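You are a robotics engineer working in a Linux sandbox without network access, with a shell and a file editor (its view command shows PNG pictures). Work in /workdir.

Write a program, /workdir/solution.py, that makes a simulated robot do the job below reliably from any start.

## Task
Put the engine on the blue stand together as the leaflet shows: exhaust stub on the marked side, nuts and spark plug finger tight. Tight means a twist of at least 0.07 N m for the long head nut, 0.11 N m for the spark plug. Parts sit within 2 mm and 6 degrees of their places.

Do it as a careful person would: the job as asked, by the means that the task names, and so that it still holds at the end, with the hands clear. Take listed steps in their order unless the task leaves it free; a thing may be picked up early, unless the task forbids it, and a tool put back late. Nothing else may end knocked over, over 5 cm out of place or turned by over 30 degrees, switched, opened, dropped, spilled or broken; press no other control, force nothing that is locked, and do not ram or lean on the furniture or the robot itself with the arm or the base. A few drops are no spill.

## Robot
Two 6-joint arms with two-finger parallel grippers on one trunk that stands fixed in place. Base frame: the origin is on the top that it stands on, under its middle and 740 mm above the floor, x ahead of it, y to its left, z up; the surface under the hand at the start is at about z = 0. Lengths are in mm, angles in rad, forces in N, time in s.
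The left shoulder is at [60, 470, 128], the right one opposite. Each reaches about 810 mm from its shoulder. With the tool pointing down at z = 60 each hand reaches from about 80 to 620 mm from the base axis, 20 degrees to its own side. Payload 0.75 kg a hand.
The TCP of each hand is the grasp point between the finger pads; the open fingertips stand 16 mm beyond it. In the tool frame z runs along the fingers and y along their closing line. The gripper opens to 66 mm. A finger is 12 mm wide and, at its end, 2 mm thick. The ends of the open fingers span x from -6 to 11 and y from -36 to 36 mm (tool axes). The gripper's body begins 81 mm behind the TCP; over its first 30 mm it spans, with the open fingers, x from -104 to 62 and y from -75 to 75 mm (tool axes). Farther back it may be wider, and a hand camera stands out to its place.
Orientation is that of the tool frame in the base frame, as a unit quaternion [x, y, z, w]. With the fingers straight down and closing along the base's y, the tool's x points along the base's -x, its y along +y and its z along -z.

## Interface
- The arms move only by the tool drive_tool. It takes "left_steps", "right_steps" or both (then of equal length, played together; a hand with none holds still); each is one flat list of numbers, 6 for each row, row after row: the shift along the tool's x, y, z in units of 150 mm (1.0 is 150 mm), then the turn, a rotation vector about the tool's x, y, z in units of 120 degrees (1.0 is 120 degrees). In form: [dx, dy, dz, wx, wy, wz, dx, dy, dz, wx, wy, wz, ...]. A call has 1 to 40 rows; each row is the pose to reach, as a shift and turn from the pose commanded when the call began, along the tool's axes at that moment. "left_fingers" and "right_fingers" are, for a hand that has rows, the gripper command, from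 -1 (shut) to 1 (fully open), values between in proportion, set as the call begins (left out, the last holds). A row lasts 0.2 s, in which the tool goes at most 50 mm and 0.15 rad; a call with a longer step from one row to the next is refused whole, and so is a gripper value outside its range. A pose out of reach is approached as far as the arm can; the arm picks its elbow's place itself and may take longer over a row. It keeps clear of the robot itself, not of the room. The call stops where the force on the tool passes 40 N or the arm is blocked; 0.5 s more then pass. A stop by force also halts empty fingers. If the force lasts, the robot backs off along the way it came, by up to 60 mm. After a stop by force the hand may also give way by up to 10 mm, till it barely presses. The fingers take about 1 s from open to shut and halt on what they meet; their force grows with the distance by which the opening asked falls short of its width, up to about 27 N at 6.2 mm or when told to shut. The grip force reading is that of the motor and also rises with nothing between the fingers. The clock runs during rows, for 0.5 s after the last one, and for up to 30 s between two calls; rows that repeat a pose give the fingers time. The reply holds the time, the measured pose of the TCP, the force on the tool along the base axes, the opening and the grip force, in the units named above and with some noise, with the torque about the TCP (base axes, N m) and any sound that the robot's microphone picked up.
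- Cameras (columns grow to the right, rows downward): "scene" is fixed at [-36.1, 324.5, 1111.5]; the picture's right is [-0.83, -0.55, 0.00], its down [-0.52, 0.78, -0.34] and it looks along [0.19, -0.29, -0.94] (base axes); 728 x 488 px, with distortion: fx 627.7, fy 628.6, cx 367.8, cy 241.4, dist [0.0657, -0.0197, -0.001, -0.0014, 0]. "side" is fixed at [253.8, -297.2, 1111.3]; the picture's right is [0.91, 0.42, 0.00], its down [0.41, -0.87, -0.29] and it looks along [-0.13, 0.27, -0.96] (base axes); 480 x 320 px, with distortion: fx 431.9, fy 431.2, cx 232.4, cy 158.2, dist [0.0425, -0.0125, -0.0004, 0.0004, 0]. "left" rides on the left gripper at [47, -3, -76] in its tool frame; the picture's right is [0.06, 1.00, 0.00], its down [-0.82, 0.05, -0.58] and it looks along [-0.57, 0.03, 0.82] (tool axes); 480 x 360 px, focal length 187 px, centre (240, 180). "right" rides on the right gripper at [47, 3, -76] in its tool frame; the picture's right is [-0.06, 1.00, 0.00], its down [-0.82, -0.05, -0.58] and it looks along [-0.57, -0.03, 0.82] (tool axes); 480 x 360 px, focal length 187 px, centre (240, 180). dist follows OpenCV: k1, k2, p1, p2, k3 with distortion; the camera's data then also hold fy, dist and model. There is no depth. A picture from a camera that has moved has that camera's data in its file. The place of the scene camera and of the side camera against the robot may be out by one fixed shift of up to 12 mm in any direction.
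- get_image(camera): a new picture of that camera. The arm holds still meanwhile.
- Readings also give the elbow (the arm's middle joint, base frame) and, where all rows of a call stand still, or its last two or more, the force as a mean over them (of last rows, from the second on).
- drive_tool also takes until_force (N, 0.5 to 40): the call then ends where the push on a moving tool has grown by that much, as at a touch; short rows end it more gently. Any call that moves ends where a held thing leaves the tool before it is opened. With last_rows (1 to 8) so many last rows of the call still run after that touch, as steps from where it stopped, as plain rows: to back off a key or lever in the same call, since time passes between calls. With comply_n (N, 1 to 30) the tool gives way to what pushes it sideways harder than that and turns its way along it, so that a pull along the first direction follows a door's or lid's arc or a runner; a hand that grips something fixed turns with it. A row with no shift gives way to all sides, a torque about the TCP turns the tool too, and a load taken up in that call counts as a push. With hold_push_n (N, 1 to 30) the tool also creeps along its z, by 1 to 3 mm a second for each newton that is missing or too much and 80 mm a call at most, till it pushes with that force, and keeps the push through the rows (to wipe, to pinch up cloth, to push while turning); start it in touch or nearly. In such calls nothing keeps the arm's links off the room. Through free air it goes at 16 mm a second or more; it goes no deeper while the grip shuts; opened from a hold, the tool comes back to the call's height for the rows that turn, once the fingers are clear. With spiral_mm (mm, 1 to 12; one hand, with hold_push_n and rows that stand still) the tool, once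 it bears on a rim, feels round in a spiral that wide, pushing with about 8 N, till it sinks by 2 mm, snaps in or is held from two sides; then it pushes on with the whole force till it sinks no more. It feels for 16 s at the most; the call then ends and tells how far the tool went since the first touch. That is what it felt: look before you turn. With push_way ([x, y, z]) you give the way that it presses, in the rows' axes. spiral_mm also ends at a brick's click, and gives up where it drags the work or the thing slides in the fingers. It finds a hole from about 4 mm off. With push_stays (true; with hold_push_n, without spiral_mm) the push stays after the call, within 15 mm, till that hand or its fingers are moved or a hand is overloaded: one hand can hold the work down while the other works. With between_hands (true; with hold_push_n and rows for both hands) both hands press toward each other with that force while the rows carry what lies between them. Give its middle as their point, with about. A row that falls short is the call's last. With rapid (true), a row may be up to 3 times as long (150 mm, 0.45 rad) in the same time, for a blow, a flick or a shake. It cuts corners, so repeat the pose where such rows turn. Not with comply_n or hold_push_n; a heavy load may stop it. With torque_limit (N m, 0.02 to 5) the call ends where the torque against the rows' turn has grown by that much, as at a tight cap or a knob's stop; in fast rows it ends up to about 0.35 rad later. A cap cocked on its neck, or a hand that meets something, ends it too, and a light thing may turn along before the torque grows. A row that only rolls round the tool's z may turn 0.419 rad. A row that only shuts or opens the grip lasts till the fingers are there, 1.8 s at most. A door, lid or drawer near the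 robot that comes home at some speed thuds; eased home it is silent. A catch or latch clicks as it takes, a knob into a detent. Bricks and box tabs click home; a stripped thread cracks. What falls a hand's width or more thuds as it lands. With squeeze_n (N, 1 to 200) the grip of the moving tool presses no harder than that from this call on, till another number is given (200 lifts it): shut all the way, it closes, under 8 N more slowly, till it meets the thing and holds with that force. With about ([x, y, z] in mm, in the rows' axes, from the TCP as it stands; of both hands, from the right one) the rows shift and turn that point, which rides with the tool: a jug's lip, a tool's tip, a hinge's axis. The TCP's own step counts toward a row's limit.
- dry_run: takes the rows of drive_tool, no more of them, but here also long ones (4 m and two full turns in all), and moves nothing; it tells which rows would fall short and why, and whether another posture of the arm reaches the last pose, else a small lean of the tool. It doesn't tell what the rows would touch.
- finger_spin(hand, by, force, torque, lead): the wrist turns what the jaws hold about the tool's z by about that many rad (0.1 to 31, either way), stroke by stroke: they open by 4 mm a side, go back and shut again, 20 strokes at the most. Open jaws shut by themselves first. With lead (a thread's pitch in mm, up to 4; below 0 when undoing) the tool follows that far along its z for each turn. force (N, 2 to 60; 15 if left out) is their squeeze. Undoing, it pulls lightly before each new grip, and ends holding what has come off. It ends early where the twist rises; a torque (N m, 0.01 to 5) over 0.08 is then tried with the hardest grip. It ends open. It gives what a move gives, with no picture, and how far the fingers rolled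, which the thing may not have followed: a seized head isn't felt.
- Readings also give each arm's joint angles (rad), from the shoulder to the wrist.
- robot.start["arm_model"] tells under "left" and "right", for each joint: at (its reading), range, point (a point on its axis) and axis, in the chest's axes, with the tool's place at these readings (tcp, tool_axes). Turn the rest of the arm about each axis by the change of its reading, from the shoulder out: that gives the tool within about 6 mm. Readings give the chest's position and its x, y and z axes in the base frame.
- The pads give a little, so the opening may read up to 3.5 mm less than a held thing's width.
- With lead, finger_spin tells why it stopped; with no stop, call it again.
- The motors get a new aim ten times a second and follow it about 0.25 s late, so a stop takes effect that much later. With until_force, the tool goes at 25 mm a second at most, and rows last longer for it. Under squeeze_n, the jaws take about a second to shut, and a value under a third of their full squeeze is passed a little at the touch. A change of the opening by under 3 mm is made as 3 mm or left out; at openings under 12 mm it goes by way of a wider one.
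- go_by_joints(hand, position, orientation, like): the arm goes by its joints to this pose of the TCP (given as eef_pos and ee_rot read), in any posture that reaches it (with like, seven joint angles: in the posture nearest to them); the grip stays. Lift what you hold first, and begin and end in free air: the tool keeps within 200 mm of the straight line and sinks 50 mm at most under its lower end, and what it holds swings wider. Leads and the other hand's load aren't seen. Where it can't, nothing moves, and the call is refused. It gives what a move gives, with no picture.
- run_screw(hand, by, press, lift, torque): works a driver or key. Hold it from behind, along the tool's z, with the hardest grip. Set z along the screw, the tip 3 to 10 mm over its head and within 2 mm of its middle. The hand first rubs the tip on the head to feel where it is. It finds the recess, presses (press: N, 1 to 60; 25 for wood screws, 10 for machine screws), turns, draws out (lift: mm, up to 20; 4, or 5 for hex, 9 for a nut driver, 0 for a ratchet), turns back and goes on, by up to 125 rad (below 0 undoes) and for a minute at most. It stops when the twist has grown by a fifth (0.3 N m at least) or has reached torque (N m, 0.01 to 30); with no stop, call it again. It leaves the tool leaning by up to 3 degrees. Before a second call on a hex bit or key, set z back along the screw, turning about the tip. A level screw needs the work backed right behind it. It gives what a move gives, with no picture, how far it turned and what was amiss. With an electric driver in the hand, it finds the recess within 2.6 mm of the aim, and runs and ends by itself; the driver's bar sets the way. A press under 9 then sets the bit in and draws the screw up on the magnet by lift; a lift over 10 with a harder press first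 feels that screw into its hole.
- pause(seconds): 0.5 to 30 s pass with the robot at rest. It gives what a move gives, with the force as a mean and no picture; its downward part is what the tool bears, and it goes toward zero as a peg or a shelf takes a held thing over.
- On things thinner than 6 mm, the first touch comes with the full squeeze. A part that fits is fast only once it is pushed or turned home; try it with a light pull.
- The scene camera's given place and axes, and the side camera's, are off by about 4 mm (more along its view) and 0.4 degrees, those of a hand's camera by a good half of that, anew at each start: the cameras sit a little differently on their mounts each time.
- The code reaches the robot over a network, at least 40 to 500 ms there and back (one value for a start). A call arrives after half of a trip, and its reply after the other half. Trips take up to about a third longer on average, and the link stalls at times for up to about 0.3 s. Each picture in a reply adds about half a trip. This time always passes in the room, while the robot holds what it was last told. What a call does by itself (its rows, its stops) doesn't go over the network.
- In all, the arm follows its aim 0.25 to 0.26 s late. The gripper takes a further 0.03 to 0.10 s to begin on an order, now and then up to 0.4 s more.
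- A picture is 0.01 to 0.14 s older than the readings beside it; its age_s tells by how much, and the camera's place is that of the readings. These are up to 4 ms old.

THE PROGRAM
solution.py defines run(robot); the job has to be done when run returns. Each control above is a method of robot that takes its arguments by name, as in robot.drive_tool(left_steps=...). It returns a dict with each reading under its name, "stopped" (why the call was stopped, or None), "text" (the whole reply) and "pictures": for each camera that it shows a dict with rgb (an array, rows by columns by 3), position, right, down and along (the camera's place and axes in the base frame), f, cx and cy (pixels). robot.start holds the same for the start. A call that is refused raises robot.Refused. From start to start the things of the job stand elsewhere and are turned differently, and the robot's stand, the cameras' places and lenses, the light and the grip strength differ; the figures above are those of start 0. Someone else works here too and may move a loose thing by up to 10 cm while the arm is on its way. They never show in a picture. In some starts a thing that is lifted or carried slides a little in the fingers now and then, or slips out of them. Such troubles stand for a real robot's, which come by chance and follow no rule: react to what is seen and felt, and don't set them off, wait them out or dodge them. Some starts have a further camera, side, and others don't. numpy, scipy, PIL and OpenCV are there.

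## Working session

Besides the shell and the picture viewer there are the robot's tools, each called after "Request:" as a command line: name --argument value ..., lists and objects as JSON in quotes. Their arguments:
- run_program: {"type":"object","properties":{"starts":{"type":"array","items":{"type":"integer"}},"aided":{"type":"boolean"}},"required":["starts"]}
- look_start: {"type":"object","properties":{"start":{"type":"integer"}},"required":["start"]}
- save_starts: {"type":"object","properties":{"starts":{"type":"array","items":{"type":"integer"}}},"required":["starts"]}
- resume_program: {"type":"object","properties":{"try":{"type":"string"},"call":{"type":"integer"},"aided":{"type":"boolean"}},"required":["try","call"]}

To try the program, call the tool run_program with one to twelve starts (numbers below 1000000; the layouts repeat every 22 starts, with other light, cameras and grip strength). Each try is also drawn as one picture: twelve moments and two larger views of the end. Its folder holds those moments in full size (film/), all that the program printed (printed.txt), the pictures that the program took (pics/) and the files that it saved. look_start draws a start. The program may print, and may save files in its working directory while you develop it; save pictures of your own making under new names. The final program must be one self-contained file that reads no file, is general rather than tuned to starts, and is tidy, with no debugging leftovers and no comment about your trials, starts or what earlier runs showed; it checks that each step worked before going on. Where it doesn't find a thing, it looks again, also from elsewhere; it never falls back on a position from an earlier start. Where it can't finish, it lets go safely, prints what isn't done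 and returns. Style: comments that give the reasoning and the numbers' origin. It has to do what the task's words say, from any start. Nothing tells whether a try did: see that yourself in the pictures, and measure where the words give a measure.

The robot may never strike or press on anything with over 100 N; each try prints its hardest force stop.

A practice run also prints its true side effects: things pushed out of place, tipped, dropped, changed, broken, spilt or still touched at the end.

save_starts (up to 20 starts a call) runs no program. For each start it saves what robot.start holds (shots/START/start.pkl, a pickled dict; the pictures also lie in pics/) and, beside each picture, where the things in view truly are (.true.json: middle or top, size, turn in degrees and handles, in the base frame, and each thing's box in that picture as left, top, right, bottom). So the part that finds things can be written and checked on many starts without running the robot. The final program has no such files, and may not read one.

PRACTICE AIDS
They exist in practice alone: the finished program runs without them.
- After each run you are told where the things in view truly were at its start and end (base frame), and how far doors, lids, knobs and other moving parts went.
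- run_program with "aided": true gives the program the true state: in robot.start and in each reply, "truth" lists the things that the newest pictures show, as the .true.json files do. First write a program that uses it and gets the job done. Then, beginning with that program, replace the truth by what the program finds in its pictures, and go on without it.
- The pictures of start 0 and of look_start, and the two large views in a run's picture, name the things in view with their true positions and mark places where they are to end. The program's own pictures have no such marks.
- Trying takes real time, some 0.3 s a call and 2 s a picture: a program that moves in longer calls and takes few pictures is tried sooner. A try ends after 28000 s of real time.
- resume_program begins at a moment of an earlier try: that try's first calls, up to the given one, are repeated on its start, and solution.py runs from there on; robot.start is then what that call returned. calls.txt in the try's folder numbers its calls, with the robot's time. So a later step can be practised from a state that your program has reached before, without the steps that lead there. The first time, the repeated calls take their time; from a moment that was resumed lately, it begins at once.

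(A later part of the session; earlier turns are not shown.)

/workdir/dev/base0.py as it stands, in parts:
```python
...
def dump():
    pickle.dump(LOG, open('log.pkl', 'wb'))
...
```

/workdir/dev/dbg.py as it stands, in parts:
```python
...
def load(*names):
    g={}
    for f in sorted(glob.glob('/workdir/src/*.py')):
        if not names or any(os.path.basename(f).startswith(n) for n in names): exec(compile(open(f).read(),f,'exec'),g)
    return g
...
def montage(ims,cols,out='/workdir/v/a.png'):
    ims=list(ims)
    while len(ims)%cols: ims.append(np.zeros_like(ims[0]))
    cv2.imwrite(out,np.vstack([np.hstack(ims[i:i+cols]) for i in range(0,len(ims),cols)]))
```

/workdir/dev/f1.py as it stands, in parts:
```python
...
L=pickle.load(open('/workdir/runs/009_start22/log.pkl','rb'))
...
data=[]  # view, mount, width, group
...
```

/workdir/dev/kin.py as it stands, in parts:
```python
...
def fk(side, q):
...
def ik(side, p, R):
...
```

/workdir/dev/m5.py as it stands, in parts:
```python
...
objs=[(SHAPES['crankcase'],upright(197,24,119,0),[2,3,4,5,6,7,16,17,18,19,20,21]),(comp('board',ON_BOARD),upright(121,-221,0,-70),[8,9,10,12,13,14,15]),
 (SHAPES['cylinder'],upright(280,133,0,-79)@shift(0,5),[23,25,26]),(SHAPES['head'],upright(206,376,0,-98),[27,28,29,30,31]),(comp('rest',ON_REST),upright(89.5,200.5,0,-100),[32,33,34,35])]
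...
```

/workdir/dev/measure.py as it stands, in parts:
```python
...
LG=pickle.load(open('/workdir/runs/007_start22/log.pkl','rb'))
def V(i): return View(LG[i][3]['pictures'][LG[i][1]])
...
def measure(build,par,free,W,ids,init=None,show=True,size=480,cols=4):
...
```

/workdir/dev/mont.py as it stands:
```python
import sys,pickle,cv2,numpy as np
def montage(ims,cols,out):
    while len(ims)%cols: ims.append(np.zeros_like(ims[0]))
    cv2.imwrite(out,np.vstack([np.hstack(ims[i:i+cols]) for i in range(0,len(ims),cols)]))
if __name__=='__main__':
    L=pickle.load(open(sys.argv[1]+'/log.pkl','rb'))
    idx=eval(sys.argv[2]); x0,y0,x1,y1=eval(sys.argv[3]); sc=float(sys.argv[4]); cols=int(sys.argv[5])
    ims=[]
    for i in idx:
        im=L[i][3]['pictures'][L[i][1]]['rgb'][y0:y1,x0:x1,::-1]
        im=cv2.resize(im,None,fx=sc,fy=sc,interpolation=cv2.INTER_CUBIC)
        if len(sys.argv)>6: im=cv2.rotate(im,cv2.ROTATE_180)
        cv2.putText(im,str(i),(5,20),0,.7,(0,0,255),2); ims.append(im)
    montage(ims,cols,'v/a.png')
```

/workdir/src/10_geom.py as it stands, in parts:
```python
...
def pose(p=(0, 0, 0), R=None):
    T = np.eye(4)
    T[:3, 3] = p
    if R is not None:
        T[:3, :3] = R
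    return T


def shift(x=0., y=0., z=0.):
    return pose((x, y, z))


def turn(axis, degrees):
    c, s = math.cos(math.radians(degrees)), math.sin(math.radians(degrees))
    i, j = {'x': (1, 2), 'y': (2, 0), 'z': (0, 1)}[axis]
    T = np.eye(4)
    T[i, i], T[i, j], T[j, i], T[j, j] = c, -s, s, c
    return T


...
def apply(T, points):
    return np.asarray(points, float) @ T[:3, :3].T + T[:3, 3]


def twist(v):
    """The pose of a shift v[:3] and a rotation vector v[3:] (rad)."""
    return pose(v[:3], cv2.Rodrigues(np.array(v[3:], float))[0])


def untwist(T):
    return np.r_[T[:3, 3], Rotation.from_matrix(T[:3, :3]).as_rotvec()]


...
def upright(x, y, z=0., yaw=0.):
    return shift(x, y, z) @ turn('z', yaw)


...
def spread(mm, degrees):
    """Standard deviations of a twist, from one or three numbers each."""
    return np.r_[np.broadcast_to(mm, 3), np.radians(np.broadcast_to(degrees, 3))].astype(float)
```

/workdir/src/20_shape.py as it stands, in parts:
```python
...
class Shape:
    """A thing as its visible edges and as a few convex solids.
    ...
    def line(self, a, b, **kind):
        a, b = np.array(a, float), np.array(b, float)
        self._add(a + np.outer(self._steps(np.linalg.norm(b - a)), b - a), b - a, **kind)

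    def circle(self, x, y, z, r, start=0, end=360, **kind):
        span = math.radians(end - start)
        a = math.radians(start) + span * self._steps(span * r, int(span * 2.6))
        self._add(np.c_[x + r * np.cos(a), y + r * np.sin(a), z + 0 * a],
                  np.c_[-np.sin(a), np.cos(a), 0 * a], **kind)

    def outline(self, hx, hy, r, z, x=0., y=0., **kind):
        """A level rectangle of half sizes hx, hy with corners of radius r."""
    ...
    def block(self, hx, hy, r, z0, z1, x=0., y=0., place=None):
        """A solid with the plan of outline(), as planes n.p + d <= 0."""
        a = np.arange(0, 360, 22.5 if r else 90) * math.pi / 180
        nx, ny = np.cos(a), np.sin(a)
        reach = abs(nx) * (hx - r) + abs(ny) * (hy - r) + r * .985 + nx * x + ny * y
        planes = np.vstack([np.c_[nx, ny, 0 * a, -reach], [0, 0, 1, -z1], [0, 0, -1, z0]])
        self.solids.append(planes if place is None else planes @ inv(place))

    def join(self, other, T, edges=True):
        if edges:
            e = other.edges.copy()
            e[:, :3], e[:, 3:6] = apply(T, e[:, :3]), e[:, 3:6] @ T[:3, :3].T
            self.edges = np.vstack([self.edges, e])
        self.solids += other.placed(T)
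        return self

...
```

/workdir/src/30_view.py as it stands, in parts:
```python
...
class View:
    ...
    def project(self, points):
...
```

```bash
cd /workdir/dev; cat > /tmp/a.py <<'E'
import sys; sys.path.insert(0,'/workdir/dev')
from f1 import *
np.set_printoptions(suppress=True,linewidth=200)
for l,d in zip(L,data[:18]):
    sd=l[1]; print(sd,l[2]['time_s'],l[2][sd+'_eef_pos'],l[2][sd+'_ee_rot'],d[0].place[:3,3],l[3]['pictures'][sd]['along'],d[1][:3,3].round(2),l[2][sd+'_joint angles'])
import json
for f in sorted(glob.glob('/workdir/runs/00*/pics/000_right.json')): print(f[14:26],json.load(open(f))['position'])
print(L[0][3]['text']); print(L[0][2]['text'])
E
python3 /tmp/a.py
```

```text
left [ 47.3646  -2.6063 -75.8493  -0.4896  -0.4626   1.4591] [0.4494 0.5505 0.1851 0.0017 0.0016 0.001 ]
right [ 47.0591   2.8684 -75.8413  -0.4684  -0.4975   1.5748] [7.441e-01 9.612e-01 2.022e-01 1.600e-03 1.700e-03 9.000e-04]
right 52.1 [231.3, -121.8, 226.3] [-0.497, 0.859, 0.063, 0.11] [ 195.3 -176.   288.1] [ 0.4093  0.6413 -0.6491] [ 47.31   4.12 -76.14] [1.124, -0.07, 0.0, 1.681, -0.023, 1.279, 0.079]
right 53.7 [230.9, -122.0, 225.9] [-0.496, 0.859, 0.062, 0.109] [ 195.3 -176.   287.7] [ 0.4094  0.6389 -0.6513] [ 47.15   3.72 -75.93] [1.126, -0.07, 0.0, 1.681, -0.023, 1.281, 0.08]
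right 55.2 [230.7, -122.3, 225.5] [-0.496, 0.859, 0.061, 0.107] [ 194.8 -176.3  287.3] [ 0.4088  0.6368 -0.6536] [ 47.63   4.   -75.76] [1.126, -0.07, 0.0, 1.681, -0.023, 1.283, 0.082]
right 56.8 [230.7, -122.1, 225.4] [-0.496, 0.859, 0.061, 0.108] [ 194.8 -176.1  287.2] [ 0.4091  0.6374 -0.6529] [ 47.5    3.93 -75.84] [1.126, -0.068, 0.0, 1.681, -0.023, 1.281, 0.082]
right 58.5 [230.5, -122.8, 223.5] [-0.496, 0.86, 0.058, 0.104] [ 194.9 -176.1  286.1] [ 0.4062  0.6313 -0.6607] [ 47.34   3.88 -75.96] [1.126, -0.065, 0.0, 1.681, -0.023, 1.288, 0.082]
right 59.9 [231.1, -121.7, 223.6] [-0.496, 0.86, 0.06, 0.106] [ 195.1 -175.3  285.9] [ 0.4081  0.6344 -0.6565] [ 47.45   4.18 -76.03] [1.126, -0.065, 0.0, 1.681, -0.023, 1.283, 0.082]
right 61.2 [231.0, -121.9, 223.5] [-0.496, 0.86, 0.06, 0.106] [ 195.  -175.4  285.9] [ 0.4077  0.6337 -0.6574] [ 47.34   4.23 -76.11] [1.126, -0.065, 0.0, 1.681, -0.023, 1.283, 0.082]
right 62.7 [230.9, -122.1, 223.4] [-0.496, 0.86, 0.06, 0.105] [ 195.  -175.5  286.1] [ 0.4071  0.6331 -0.6584] [ 47.27   4.26 -76.28] [1.126, -0.065, 0.0, 1.681, -0.023, 1.285, 0.082]
right 64.1 [230.5, -122.4, 223.5] [-0.496, 0.86, 0.059, 0.105] [ 194.9 -175.6  286.2] [ 0.4066  0.6321 -0.6597] [ 47.03   3.98 -76.17] [1.126, -0.065, 0.0, 1.681, -0.023, 1.286, 0.082]
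left 117.7 [200.2, 252.1, 58.3] [0.497, 0.859, -0.064, 0.11] [165.9 307.5 120.1] [ 0.408  -0.6444 -0.6467] [ 47.42  -2.17 -76.23] [0.986, -0.297, 0.0, 2.513, 0.026, 0.672, -0.082]
left 119.2 [199.7, 252.0, 58.4] [0.496, 0.859, -0.061, 0.111] [164.9 307.1 119.9] [ 0.4116 -0.6411 -0.6478] [ 47.58  -2.22 -75.9 ] [0.995, -0.295, 0.0, 2.513, 0.014, 0.672, -0.065]
left 120.7 [198.3, 252.1, 57.9] [0.494, 0.86, -0.063, 0.108] [164.  307.  119.7] [ 0.4082 -0.6408 -0.6502] [ 47.34  -2.09 -75.92] [0.995, -0.295, 0.0, 2.513, 0.023, 0.674, -0.068]
left 122.2 [198.2, 252.2, 57.8] [0.494, 0.86, -0.063, 0.108] [163.9 307.  119.6] [ 0.4081 -0.6406 -0.6505] [ 47.26  -2.14 -75.9 ] [0.995, -0.295, 0.0, 2.513, 0.024, 0.674, -0.068]
left 123.6 [198.0, 252.1, 57.7] [0.494, 0.861, -0.063, 0.107] [163.8 306.9 119.6] [ 0.4079 -0.6406 -0.6506] [ 47.33  -2.06 -75.89] [0.995, -0.295, 0.0, 2.513, 0.024, 0.674, -0.068]
left 125.0 [198.6, 253.1, 56.9] [0.495, 0.86, -0.06, 0.106] [164.2 307.8 119.2] [ 0.4086 -0.6354 -0.6552] [ 47.59  -2.15 -76.07] [0.995, -0.293, 0.0, 2.513, 0.017, 0.677, -0.063]
left 126.3 [199.7, 252.4, 57.1] [0.494, 0.86, -0.06, 0.11] [164.8 307.3 118.9] [ 0.4138 -0.6374 -0.65  ] [ 47.6   -2.1  -76.04] [0.995, -0.293, 0.0, 2.513, 0.012, 0.67, -0.058]
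left 127.8 [199.4, 252.3, 57.0] [0.495, 0.86, -0.061, 0.109] [164.6 307.2 118.9] [ 0.4126 -0.638  -0.6502] [ 47.59  -2.31 -76.07] [0.995, -0.293, 0.0, 2.515, 0.014, 0.67, -0.059]
left 129.2 [198.8, 252.2, 57.1] [0.495, 0.86, -0.061, 0.108] [164.5 307.1 118.9] [ 0.4099 -0.6396 -0.6502] [ 47.5   -1.94 -75.83] [0.995, -0.293, 0.0, 2.515, 0.017, 0.67, -0.065]
003_start0/p [244.6, -435.6, 398.6]
004_start0/p [244.6, -435.6, 398.6]
005_start0/p [244.6, -435.6, 398.6]
006_start0/p [244.6, -435.6, 398.6]
007_start22/ [224.5, -315.3, 435.5]
008_start22/ [224.5, -315.3, 435.5]
009_start22/ [224.5, -315.3, 435.5]
taken
time_s: 52.1
left_eef_pos: [300.3, 469.1, 353.2]
left_ee_rot: [0.001, 1.0, 0.002, -0.01]
left_contact_force: [0.3, -0.8, -0.8]
left_mean force: [-0.3, -0.31, 0.34]
left_torque: [0.06, -0.01, 0.03]
left_grip_width: 66.0
left_grasp_force: 0.0
left_joint angles: [0.005, -0.297, 0.0, 1.454, -0.003, 2.004, 0.002]
left_elbow: [28.8, 470.0, 431.9]
right_eef_pos: [231.3, -121.8, 226.3]
right_ee_rot: [-0.497, 0.859, 0.063, 0.11]
right_contact_force: [0.7, 0.2, -0.1]
right_mean force: [0.11, -0.17, 0.6]
right_torque: [-0.01, -0.07, 0.02]
right_grip_width: 66.0
right_grasp_force: 0.0
right_joint angles: [1.124, -0.07, 0.0, 1.681, -0.023, 1.279, 0.079]
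right_elbow: [76.0, -436.1, 431.0]
right joints allow a turn about the tool's z of: [2.967, -3.142]
chest position: [0.2, -0.1, 128.1]
chest axes: [[1.0, 0.0, 0.0], [0.0, 1.0, 0.0], [0.0, 0.0, 1.0]]
```

```bash
cd /workdir/dev; cat > m6.py <<'E'
src=open('m5.py').read().split("for mode in")[0]
exec(src)
MOUNT={'left':twist([47.2,-2.8,-75.85,-0.4896,-0.4626,1.4591]),'right':twist([47.2,2.8,-75.85,-0.4684,-0.4975,1.5748])}
pickle.dump(obs,open('obs.pkl','wb'))
for how in('cam','eef','joints','camik'):
  def res(x):
    r=[];Ws=[objs[k][1]@upright(*x[4*k:4*k+4]) for k in range(5)]
    for k,i,sd,q,C,T,info,sh in obs:
        y=x[20:32] if sd=='left' else x[32:44]
        if how!='cam': C=MOUNT[sd]
        if how=='joints': q=np.delete(LG[i][2][sd+'_joint angles'],2)
        if how=='camik': t=places[i]@inv(C); q=ik(sd,t[:3,3],t[:3,:3])
        p,R=fk(sd,q+np.radians(y[:6])); Tp=inv(pose(p,R)@C@twist(y[6:12]*spread(1,1)))@Ws[k]
        d=untwist(inv(T)@Tp); Lc=np.linalg.cholesky(np.linalg.inv(np.linalg.inv(info)+np.diag(spread(.1,.07)**2))).T
        r+=list(Lc@d)
    r+=list(x[:4]/[10,10,3,3])+list(x[4:20]/np.tile([.4,.4,.3,.4],4))
    for y in(x[20:32],x[32:44]): r+=list(y[:6]/3)+list(y[6:12]/[3,3,3,.4,.4,.4])
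    return np.array(r)
  places={o[1]:V(o[1]).place for o in obs}
  s=least_squares(res,np.zeros(44),loss='soft_l1',f_scale=2)
  print(how,'rms',np.sqrt(np.mean(s.fun**2)).round(2),'med',np.median(abs(s.fun)).round(2),s.x[:4].round(1))
  for y in(s.x[20:32],s.x[32:44]): print('  off',y[:6].round(2),'cam',y[6:12].round(1))
E
time python3 m6.py
```

```text
[0.84 0.82 0.7  0.77 0.79 0.84 0.8  0.77 0.7  0.75 0.77 0.79 0.8  0.82
 0.65 0.68 0.68 0.75 0.69 0.92 0.86 0.88 0.85 0.85 0.86 0.84 0.86 0.83
 0.81 0.81 0.83]
cam rms 1.94 med 0.68 [-1.3 -6.3 -1.5 -0.7]
  off [ 0.68  0.16 -0.5   0.48 -0.21 -2.93] cam [ 0.1  1.   6.5 -0.1 -0.1 -0.1]
  off [ 0.21  0.18  0.12 -2.45  1.94  2.54] cam [ 0.9  1.4 -3.1  0.2 -0.1 -0.1]
eef rms 1.85 med 0.68 [-0.3 -6.6 -1.9 -0.6]
  off [ 0.53  0.14 -0.5   0.53 -0.22 -2.86] cam [ 0.3  1.1  6.7 -0.1 -0.2 -0.1]
  off [ 0.23  0.26  0.17 -2.39  1.97  2.43] cam [ 0.9  1.7 -3.1  0.1 -0.2 -0.1]
joints rms 2.09 med 0.76 [-0.5 -6.6 -1.7 -0.6]
  off [ 0.56  0.04 -0.45  0.54 -0.17 -2.81] cam [ 0.3  1.   6.7 -0.1 -0.1 -0. ]
  off [ 0.22  0.12  0.29 -2.39  1.94  2.57] cam [ 0.8  1.7 -3.1  0.1 -0.1 -0.1]
camik rms 1.94 med 0.7 [-1.3 -6.3 -1.5 -0.7]
  off [ 0.69  0.16 -0.5   0.48 -0.21 -2.86] cam [ 0.2  1.   6.5 -0.1 -0.1 -0. ]
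  off [ 0.22  0.18  0.12 -2.44  1.94  2.49] cam [ 1.   1.4 -3.1  0.2 -0.2 -0.1]
real	0m33.546s
user	0m40.930s
sys	0m0.795s
```

```bash
cd /workdir/dev
cat > /tmp/a.py <<'E'
import sys; sys.path.insert(0,'/workdir/dev')
from f1 import *
par,m,groups,MOUNT=pickle.load(open('/workdir/dev/fing.pkl','rb')); G={g:k for k,g in enumerate(groups)}
pk={'N':{0:[(185,193),(760,163)],2:[(295,187),(646,168)],11:[(278,168),(708,190)]},
'bulge_top':{0:[(100,190),(850,152)],2:[(245,182),(690,160)],11:[(200,152),(790,182)]},
'bulge_ext':{0:[(8,275),(952,230)],2:[(183,275),(743,245)],11:[(82,300),(890,320)]},
'root+x':{0:[(10,330),(945,300)],2:[(187,322),(738,305)],11:[(97,362),(872,382)]},
'root-x':{0:[(215,477),(765,467)],2:[(325,473),(645,470)]}}
for n,p in pk.items():
    def res(P):
        r=[]
        for i,us in p.items():
            v,M,w,g=data[i]; C=inv(MOUNT[g[1]]@twist(m[G[g]]*spread(1,1)))
            for sg,u in zip((-1,1),us): r+=list(v.project(apply(C,[[P[0],sg*(P[1]+w/2),P[2]]]))[0]-(np.array(u)/2+[-.25,89.75]))
        return r
    s=least_squares(res,[15,5,-40]); print(n,s.x.round(1),np.abs(s.fun).max().round(1))
E
python3 /tmp/a.py; cd ..; python3 dev/mont.py runs/007_start22 "[0,1]" "(0,0,480,360)" 2 2; ls runs/00[4-6]*/
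```

```text
left [ 47.3646  -2.6063 -75.8493  -0.4896  -0.4626   1.4591] [0.4494 0.5505 0.1851 0.0017 0.0016 0.001 ]
right [ 47.0591   2.8684 -75.8413  -0.4684  -0.4975   1.5748] [7.441e-01 9.612e-01 2.022e-01 1.600e-03 1.700e-03 9.000e-04]
N [ 17.9   8.3 -35.7] 4.5
bulge_top [ 25.6   7.9 -45.4] 2.7
bulge_ext [ 23.9   7.7 -57.1] 7.3
root+x [ 19.9   7.4 -59.3] 3.1
root-x [-17.6   6.8 -59.2] 0.9
runs/004_start0/:
calls.txt
film
film.png
log.pkl
pics
printed.txt
solution.py

runs/005_start0/:
calls.txt
film
film.png
pics
printed.txt
solution.py

runs/006_start0/:
calls.txt
film
film.png
pics
printed.txt
solution.py
```

View /workdir/v/a.png

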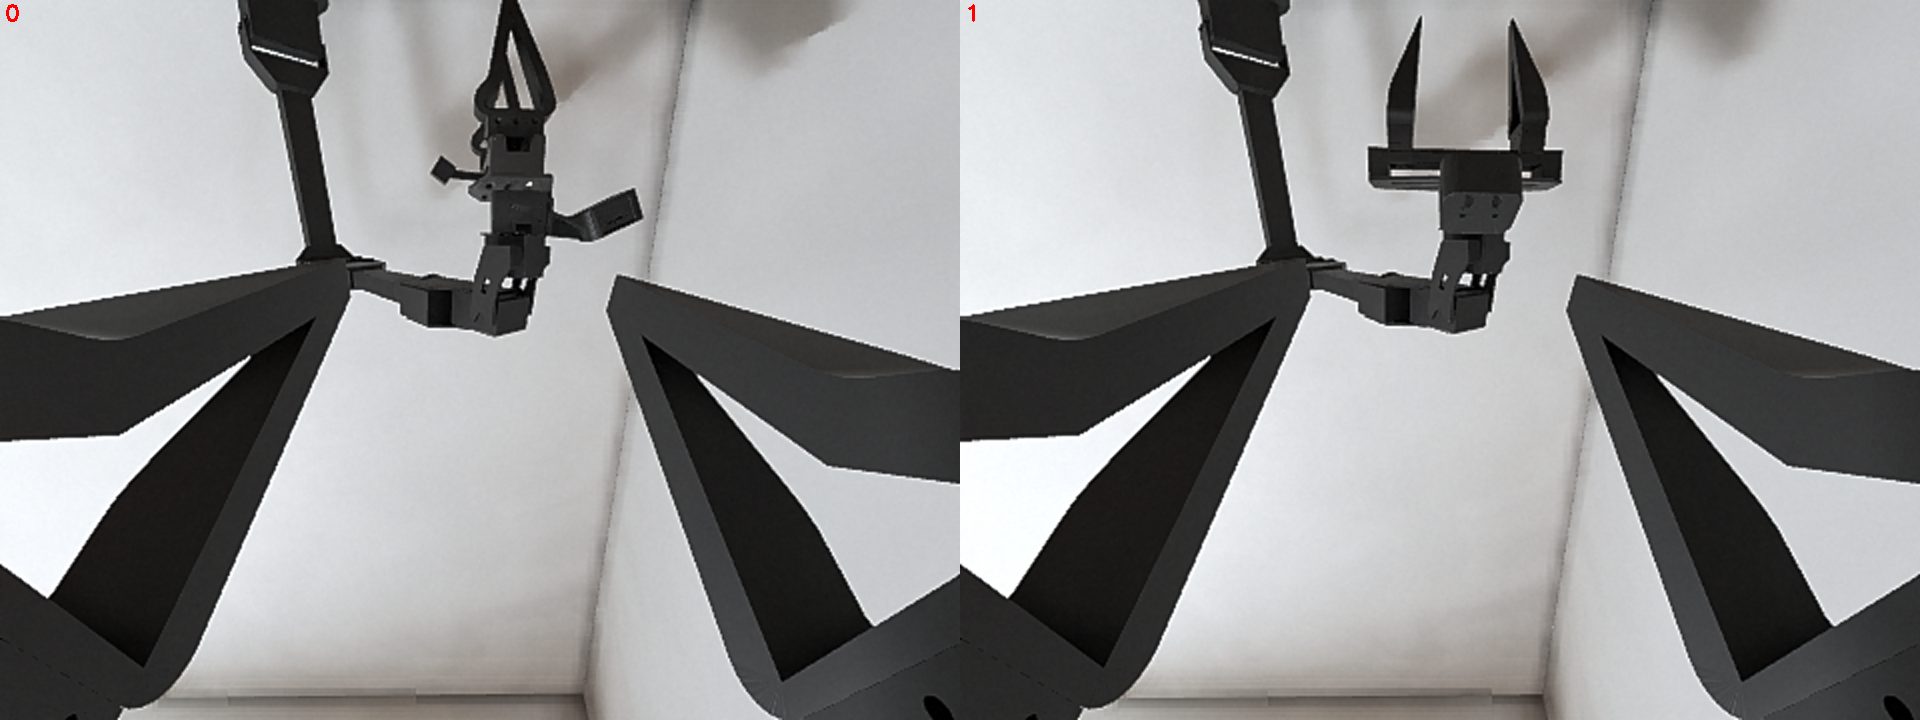

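```bash
cd /workdir; cat > /tmp/a.py <<'E'
import glob,json,cv2,numpy as np
for i in range(22):
    T={}
    for f in glob.glob(f'/workdir/shots/{i}/pics/*.true.json'):
        for t in json.load(open(f))['things']: T[t['name']]=t
    print(i,' | '.join('%s %s %d'%(n[:6],np.int_(T[n]['centre'][:2]),T[n]['yaw']) for n in('engine leaflet','cylinder','cylinder head','base gasket','head gasket','engine parts board') if n in T),T.get('engine leaflet',{}).get('size'), len(T))
ims=[cv2.resize(cv2.imread(f'shots/{i}/pics/000_scene.png'),None,fx=.66,fy=.66,interpolation=cv2.INTER_AREA) for i in (1,2,4,5,7,9,11,13,14,16,18,19)]
cv2.imwrite('v/a.png',np.vstack([np.hstack(ims[i:i+3]) for i in range(0,12,3)]))
E
python3 /tmp/a.py
```

```text
0 engine [512 214] -86 | cylind [280 133] -79 | cylind [206 376] -98 | base g [ 99 252] -100 | head g [ 80 149] -100 [420.0, 193.0, 265.0] 9
1 engine [462 282] -105 | cylind [208 195] -75 | cylind [242 375] -90 | base g [ 76 259] -107 | head g [ 45 160] -107 [420.0, 193.0, 265.0] 9
2 engine [439 254] -91 | cylind [194 194] -65 | cylind [226 323] -124 | base g [ 44 230] -85 | head g [ 52 127] -85 [420.0, 193.0, 265.0] 9
3 engine [424 320] -73 | cylind [189 221] -91 | cylind [180 323] -109 | base g [ 53 213] -93 | head g [ 47 109] -93 [420.0, 193.0, 265.0] 9
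4 engine [467 301] -103 | cylind [201 227] -68 | cylind [240 383] -115 | base g [ 69 314] -96 | head g [ 59 211] -96 | engine [  77 -231] -68 [420.0, 193.0, 265.0] 9
5 engine [470 279] -84 | cylind [216 233] -62 | cylind [258 378] -94 | base g [ 85 282] -103 | head g [ 62 181] -103 [420.0, 193.0, 265.0] 9
6 cylind [221 212] -60 | cylind [250 377] -110 | base g [ 47 291] -97 | head g [ 35 188] -97 | engine [ 236 -213] -119 None 9
7 engine [437 243] -86 | cylind [229 220] -58 | cylind [244 354] -82 | base g [ 85 249] -89 | head g [ 86 145] -89 [420.0, 193.0, 265.0] 9
8 engine [457 274] -92 | cylind [241 224] -93 | cylind [196 375] -122 | base g [ 30 290] -86 | head g [ 38 186] -86 | engine [ 254 -306] -126 [420.0, 193.0, 265.0] 9
9 engine [451 291] -89 | cylind [270 212] -68 | cylind [217 349] -67 | base g [ 91 254] -105 | head g [ 64 154] -105 [420.0, 193.0, 265.0] 9
10 engine [466 364] -79 | cylind [246 240] -56 | cylind [209 365] -87 | base g [ 26 317] -95 | head g [ 17 213] -95 [420.0, 193.0, 265.0] 9
11 engine [478 299] -94 | cylind [276 260] -88 | cylind [221 404] -88 | base g [ 99 290] -112 | head g [ 61 194] -112 | engine [ 168 -190] -107 [420.0, 193.0, 265.0] 10
12 cylind [256 237] -85 | cylind [246 357] -68 | base g [ 15 292] -92 | head g [ 12 188] -92 | engine [ 176 -175] -74 None 9
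13 engine [420 327] -78 | cylind [200 222] -76 | cylind [214 356] -83 | base g [ 38 212] -92 | head g [ 34 108] -92 | engine [ 166 -179] -84 [420.0, 193.0, 265.0] 9
14 cylind [204 133] -114 | cylind [188 256] -89 | base g [ 67 250] -110 | head g [ 31 152] -110 | engine [ 140 -229] -124 None 9
15 engine [471 314] -84 | cylind [195 232] -67 | cylind [269 340] -94 | base g [ 38 302] -104 | head g [ 12 201] -104 | engine [ 211 -231] -83 [420.0, 193.0, 265.0] 9
16 cylind [188 129] -57 | cylind [247 282] -99 | base g [ 48 248] -85 | head g [ 57 144] -85 | engine [ 240 -274] -77 None 9
17 engine [427 209] -79 | cylind [202 238] -102 | cylind [185 339] -89 | base g [ 41 304] -83 | head g [ 53 200] -83 [420.0, 193.0, 265.0] 9
18 cylind [204 148] -88 | cylind [274 255] -70 | base g [ 74 254] -101 | head g [ 55 151] -101 | engine [ 273 -385] -81 None 9
19 engine [399 309] -82 | cylind [165 184] -82 | cylind [201 296] -95 | base g [ 17 272] -98 | head g [  2 169] -98 [420.0, 193.0, 265.0] 7
20 engine [420 313] -95 | cylind [190 260] -92 | cylind [217 395] -104 | base g [ 67 271] -105 | head g [ 40 171] -105 | engine [ 193 -214] -55 [420.0, 193.0, 265.0] 9
21 cylind [256 152] -56 | cylind [245 317] -107 | base g [ 18 238] -70 | head g [ 53 141] -70 | engine [ 267 -260] -89 None 9
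```

View /workdir/v/a.png

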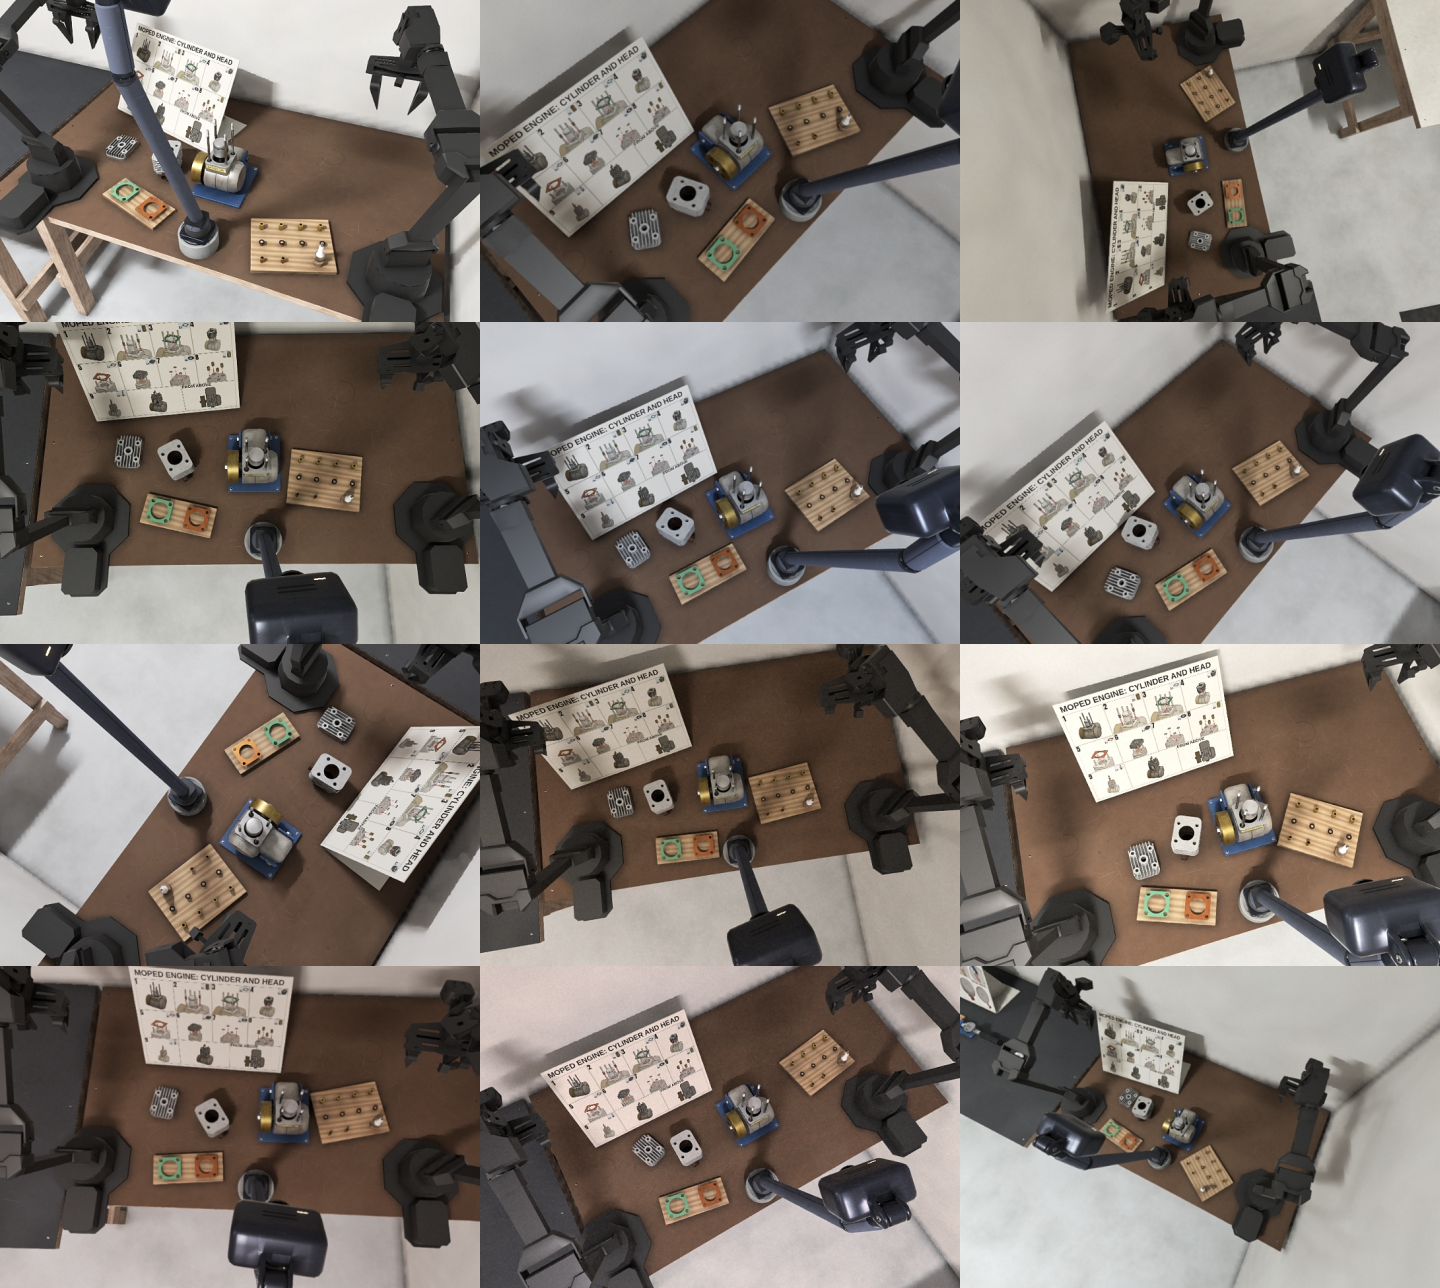

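```bash
cd /workdir/dev; cat > m7.py <<'E'
import measure as M
from measure import *
L9=pickle.load(open('/workdir/runs/009_start22/log.pkl','rb')); M.LG+=[L9[9],L9[10]]
def build(f0,f1,fh,z0,p,t,sz,sr,sy):
    s=Shape(2); top=78
    s.circle(0,0,top,20,sign=-1)
    for x,y in STUDS: s.circle(x,y,top,4.35,sign=-1,weight=2)
    for k in range(8):
        z=top-k*p; s.outline(35,46,14.5,z,weight=1 if k==0 else .3); s.block(35,46,14.5,z-t,z)
    s.outline(fh,fh,8,f0); s.outline(fh,fh,8,f1); s.block(fh,fh,8,f0,f1); s.block(27,27,8,f1,top)
    u=Shape(2); u.circle(0,0,sy,sr); u.line((0,sr,30),(0,sr,sy)); u.line((0,-sr,30),(0,-sr,sy)); u.block(sr,sr,sr,27,sy); s.join(u,shift(0,0,sz)@turn('x',90))
    return s
par=dict(f0=9,f1=15,fh=32,z0=0,p=6.3,t=2,sz=24,sr=9,sy=56)
for k,v in (a.split('=') for a in sys.argv[1:]): par[k]=float(v)
M.covers=lambda i,v:[]
W=upright(280,133,0,-79)@shift(0,5)
par,Ts,ims=M.measure(build,par,['f0','f1','fh','p','sz','sr','sy'],W,[39,40,24,25],size=700)
montage(ims,2)
E
python3 m7.py
```

```text
{'f0': '10.97~0.36', 'f1': '16.95~0.31', 'fh': '33.08~0.24', 'p': '6.09~0.03', 'sz': '24.39~0.79', 'sr': '9.80~0.76', 'sy': '55.93~0.31'} [0.72 0.73 0.64 0.51]
39 left tcp err [  2.3 -10.6  -1. ] [-0.3 -0.4 -2.3]
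40 left tcp err [  2.8 -10.4  -1.2] [-0.3 -0.4 -2.4]
24 left tcp err [ 2.6 -6.1  5. ] [ 0.4 -2.9 -0.3]
25 left tcp err [ 5.4 -3.   3.5] [ 0.4 -0.7 -3.6]
```

View /workdir/v/a.png

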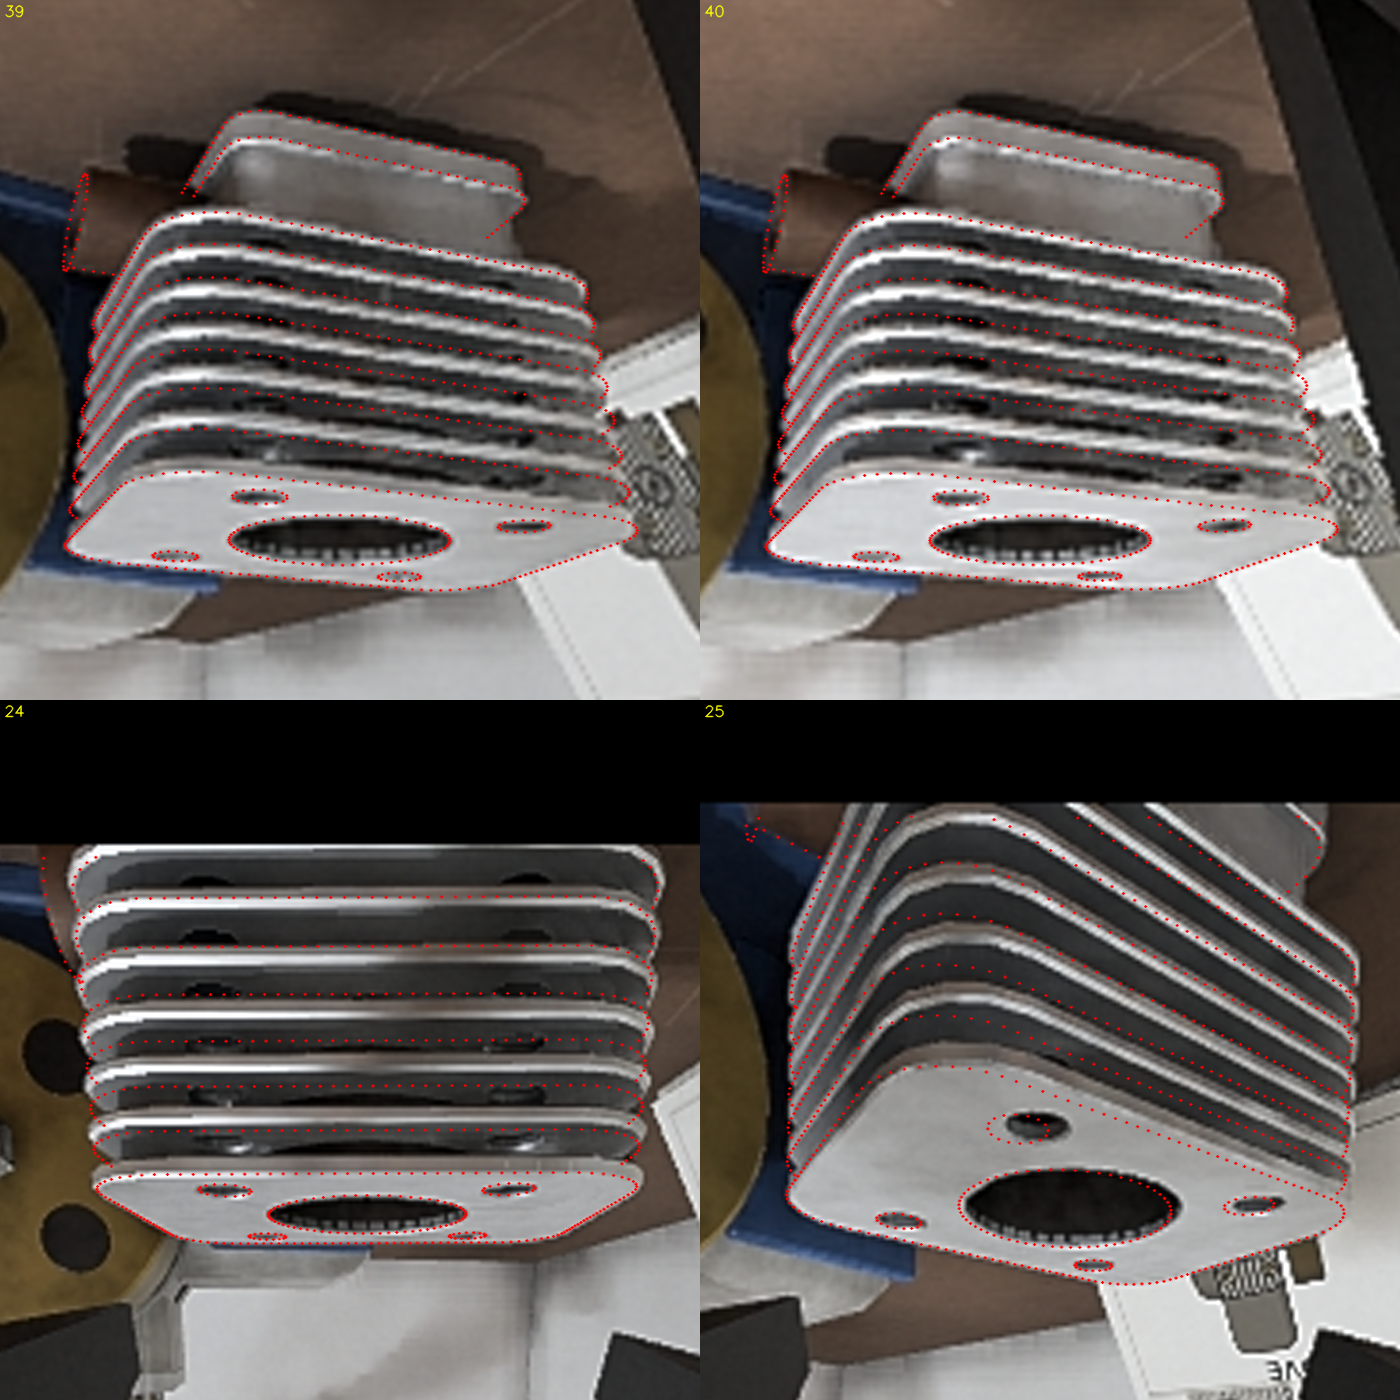

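```bash
cd /workdir/dev; sed -i 's/for k in range(8):/for k in range(7):/; s/z=top-k\*p;/z=top-(z0+k*p if k else 0);/; s/\[.f0.,.f1.,.fh.,.p.,/["z0","f0","f1","fh","p",/' m7.py; python3 m7.py p=7 z0=.7 f0=10 f1=16
```

```text
{'z0': '0.78~0.16', 'f0': '11.32~0.33', 'f1': '17.26~0.28', 'fh': '33.08~0.22', 'p': '7.06~0.05', 'sz': '26.21~0.88', 'sr': '8.46~0.83', 'sy': '55.88~0.30'} [0.77 0.78 0.45 0.82]
39 left tcp err [  2.6 -11.3  -1.3] [-0.3 -0.4 -2.2]
40 left tcp err [  2.8 -11.4  -1.5] [-0.3 -0.4 -2.2]
24 left tcp err [ 0.7  5.  11.3] [-5.6 -2.4 -0.9]
25 left tcp err [ 4.  -7.5  3.2] [ 1.3 -1.3 -1.3]
```

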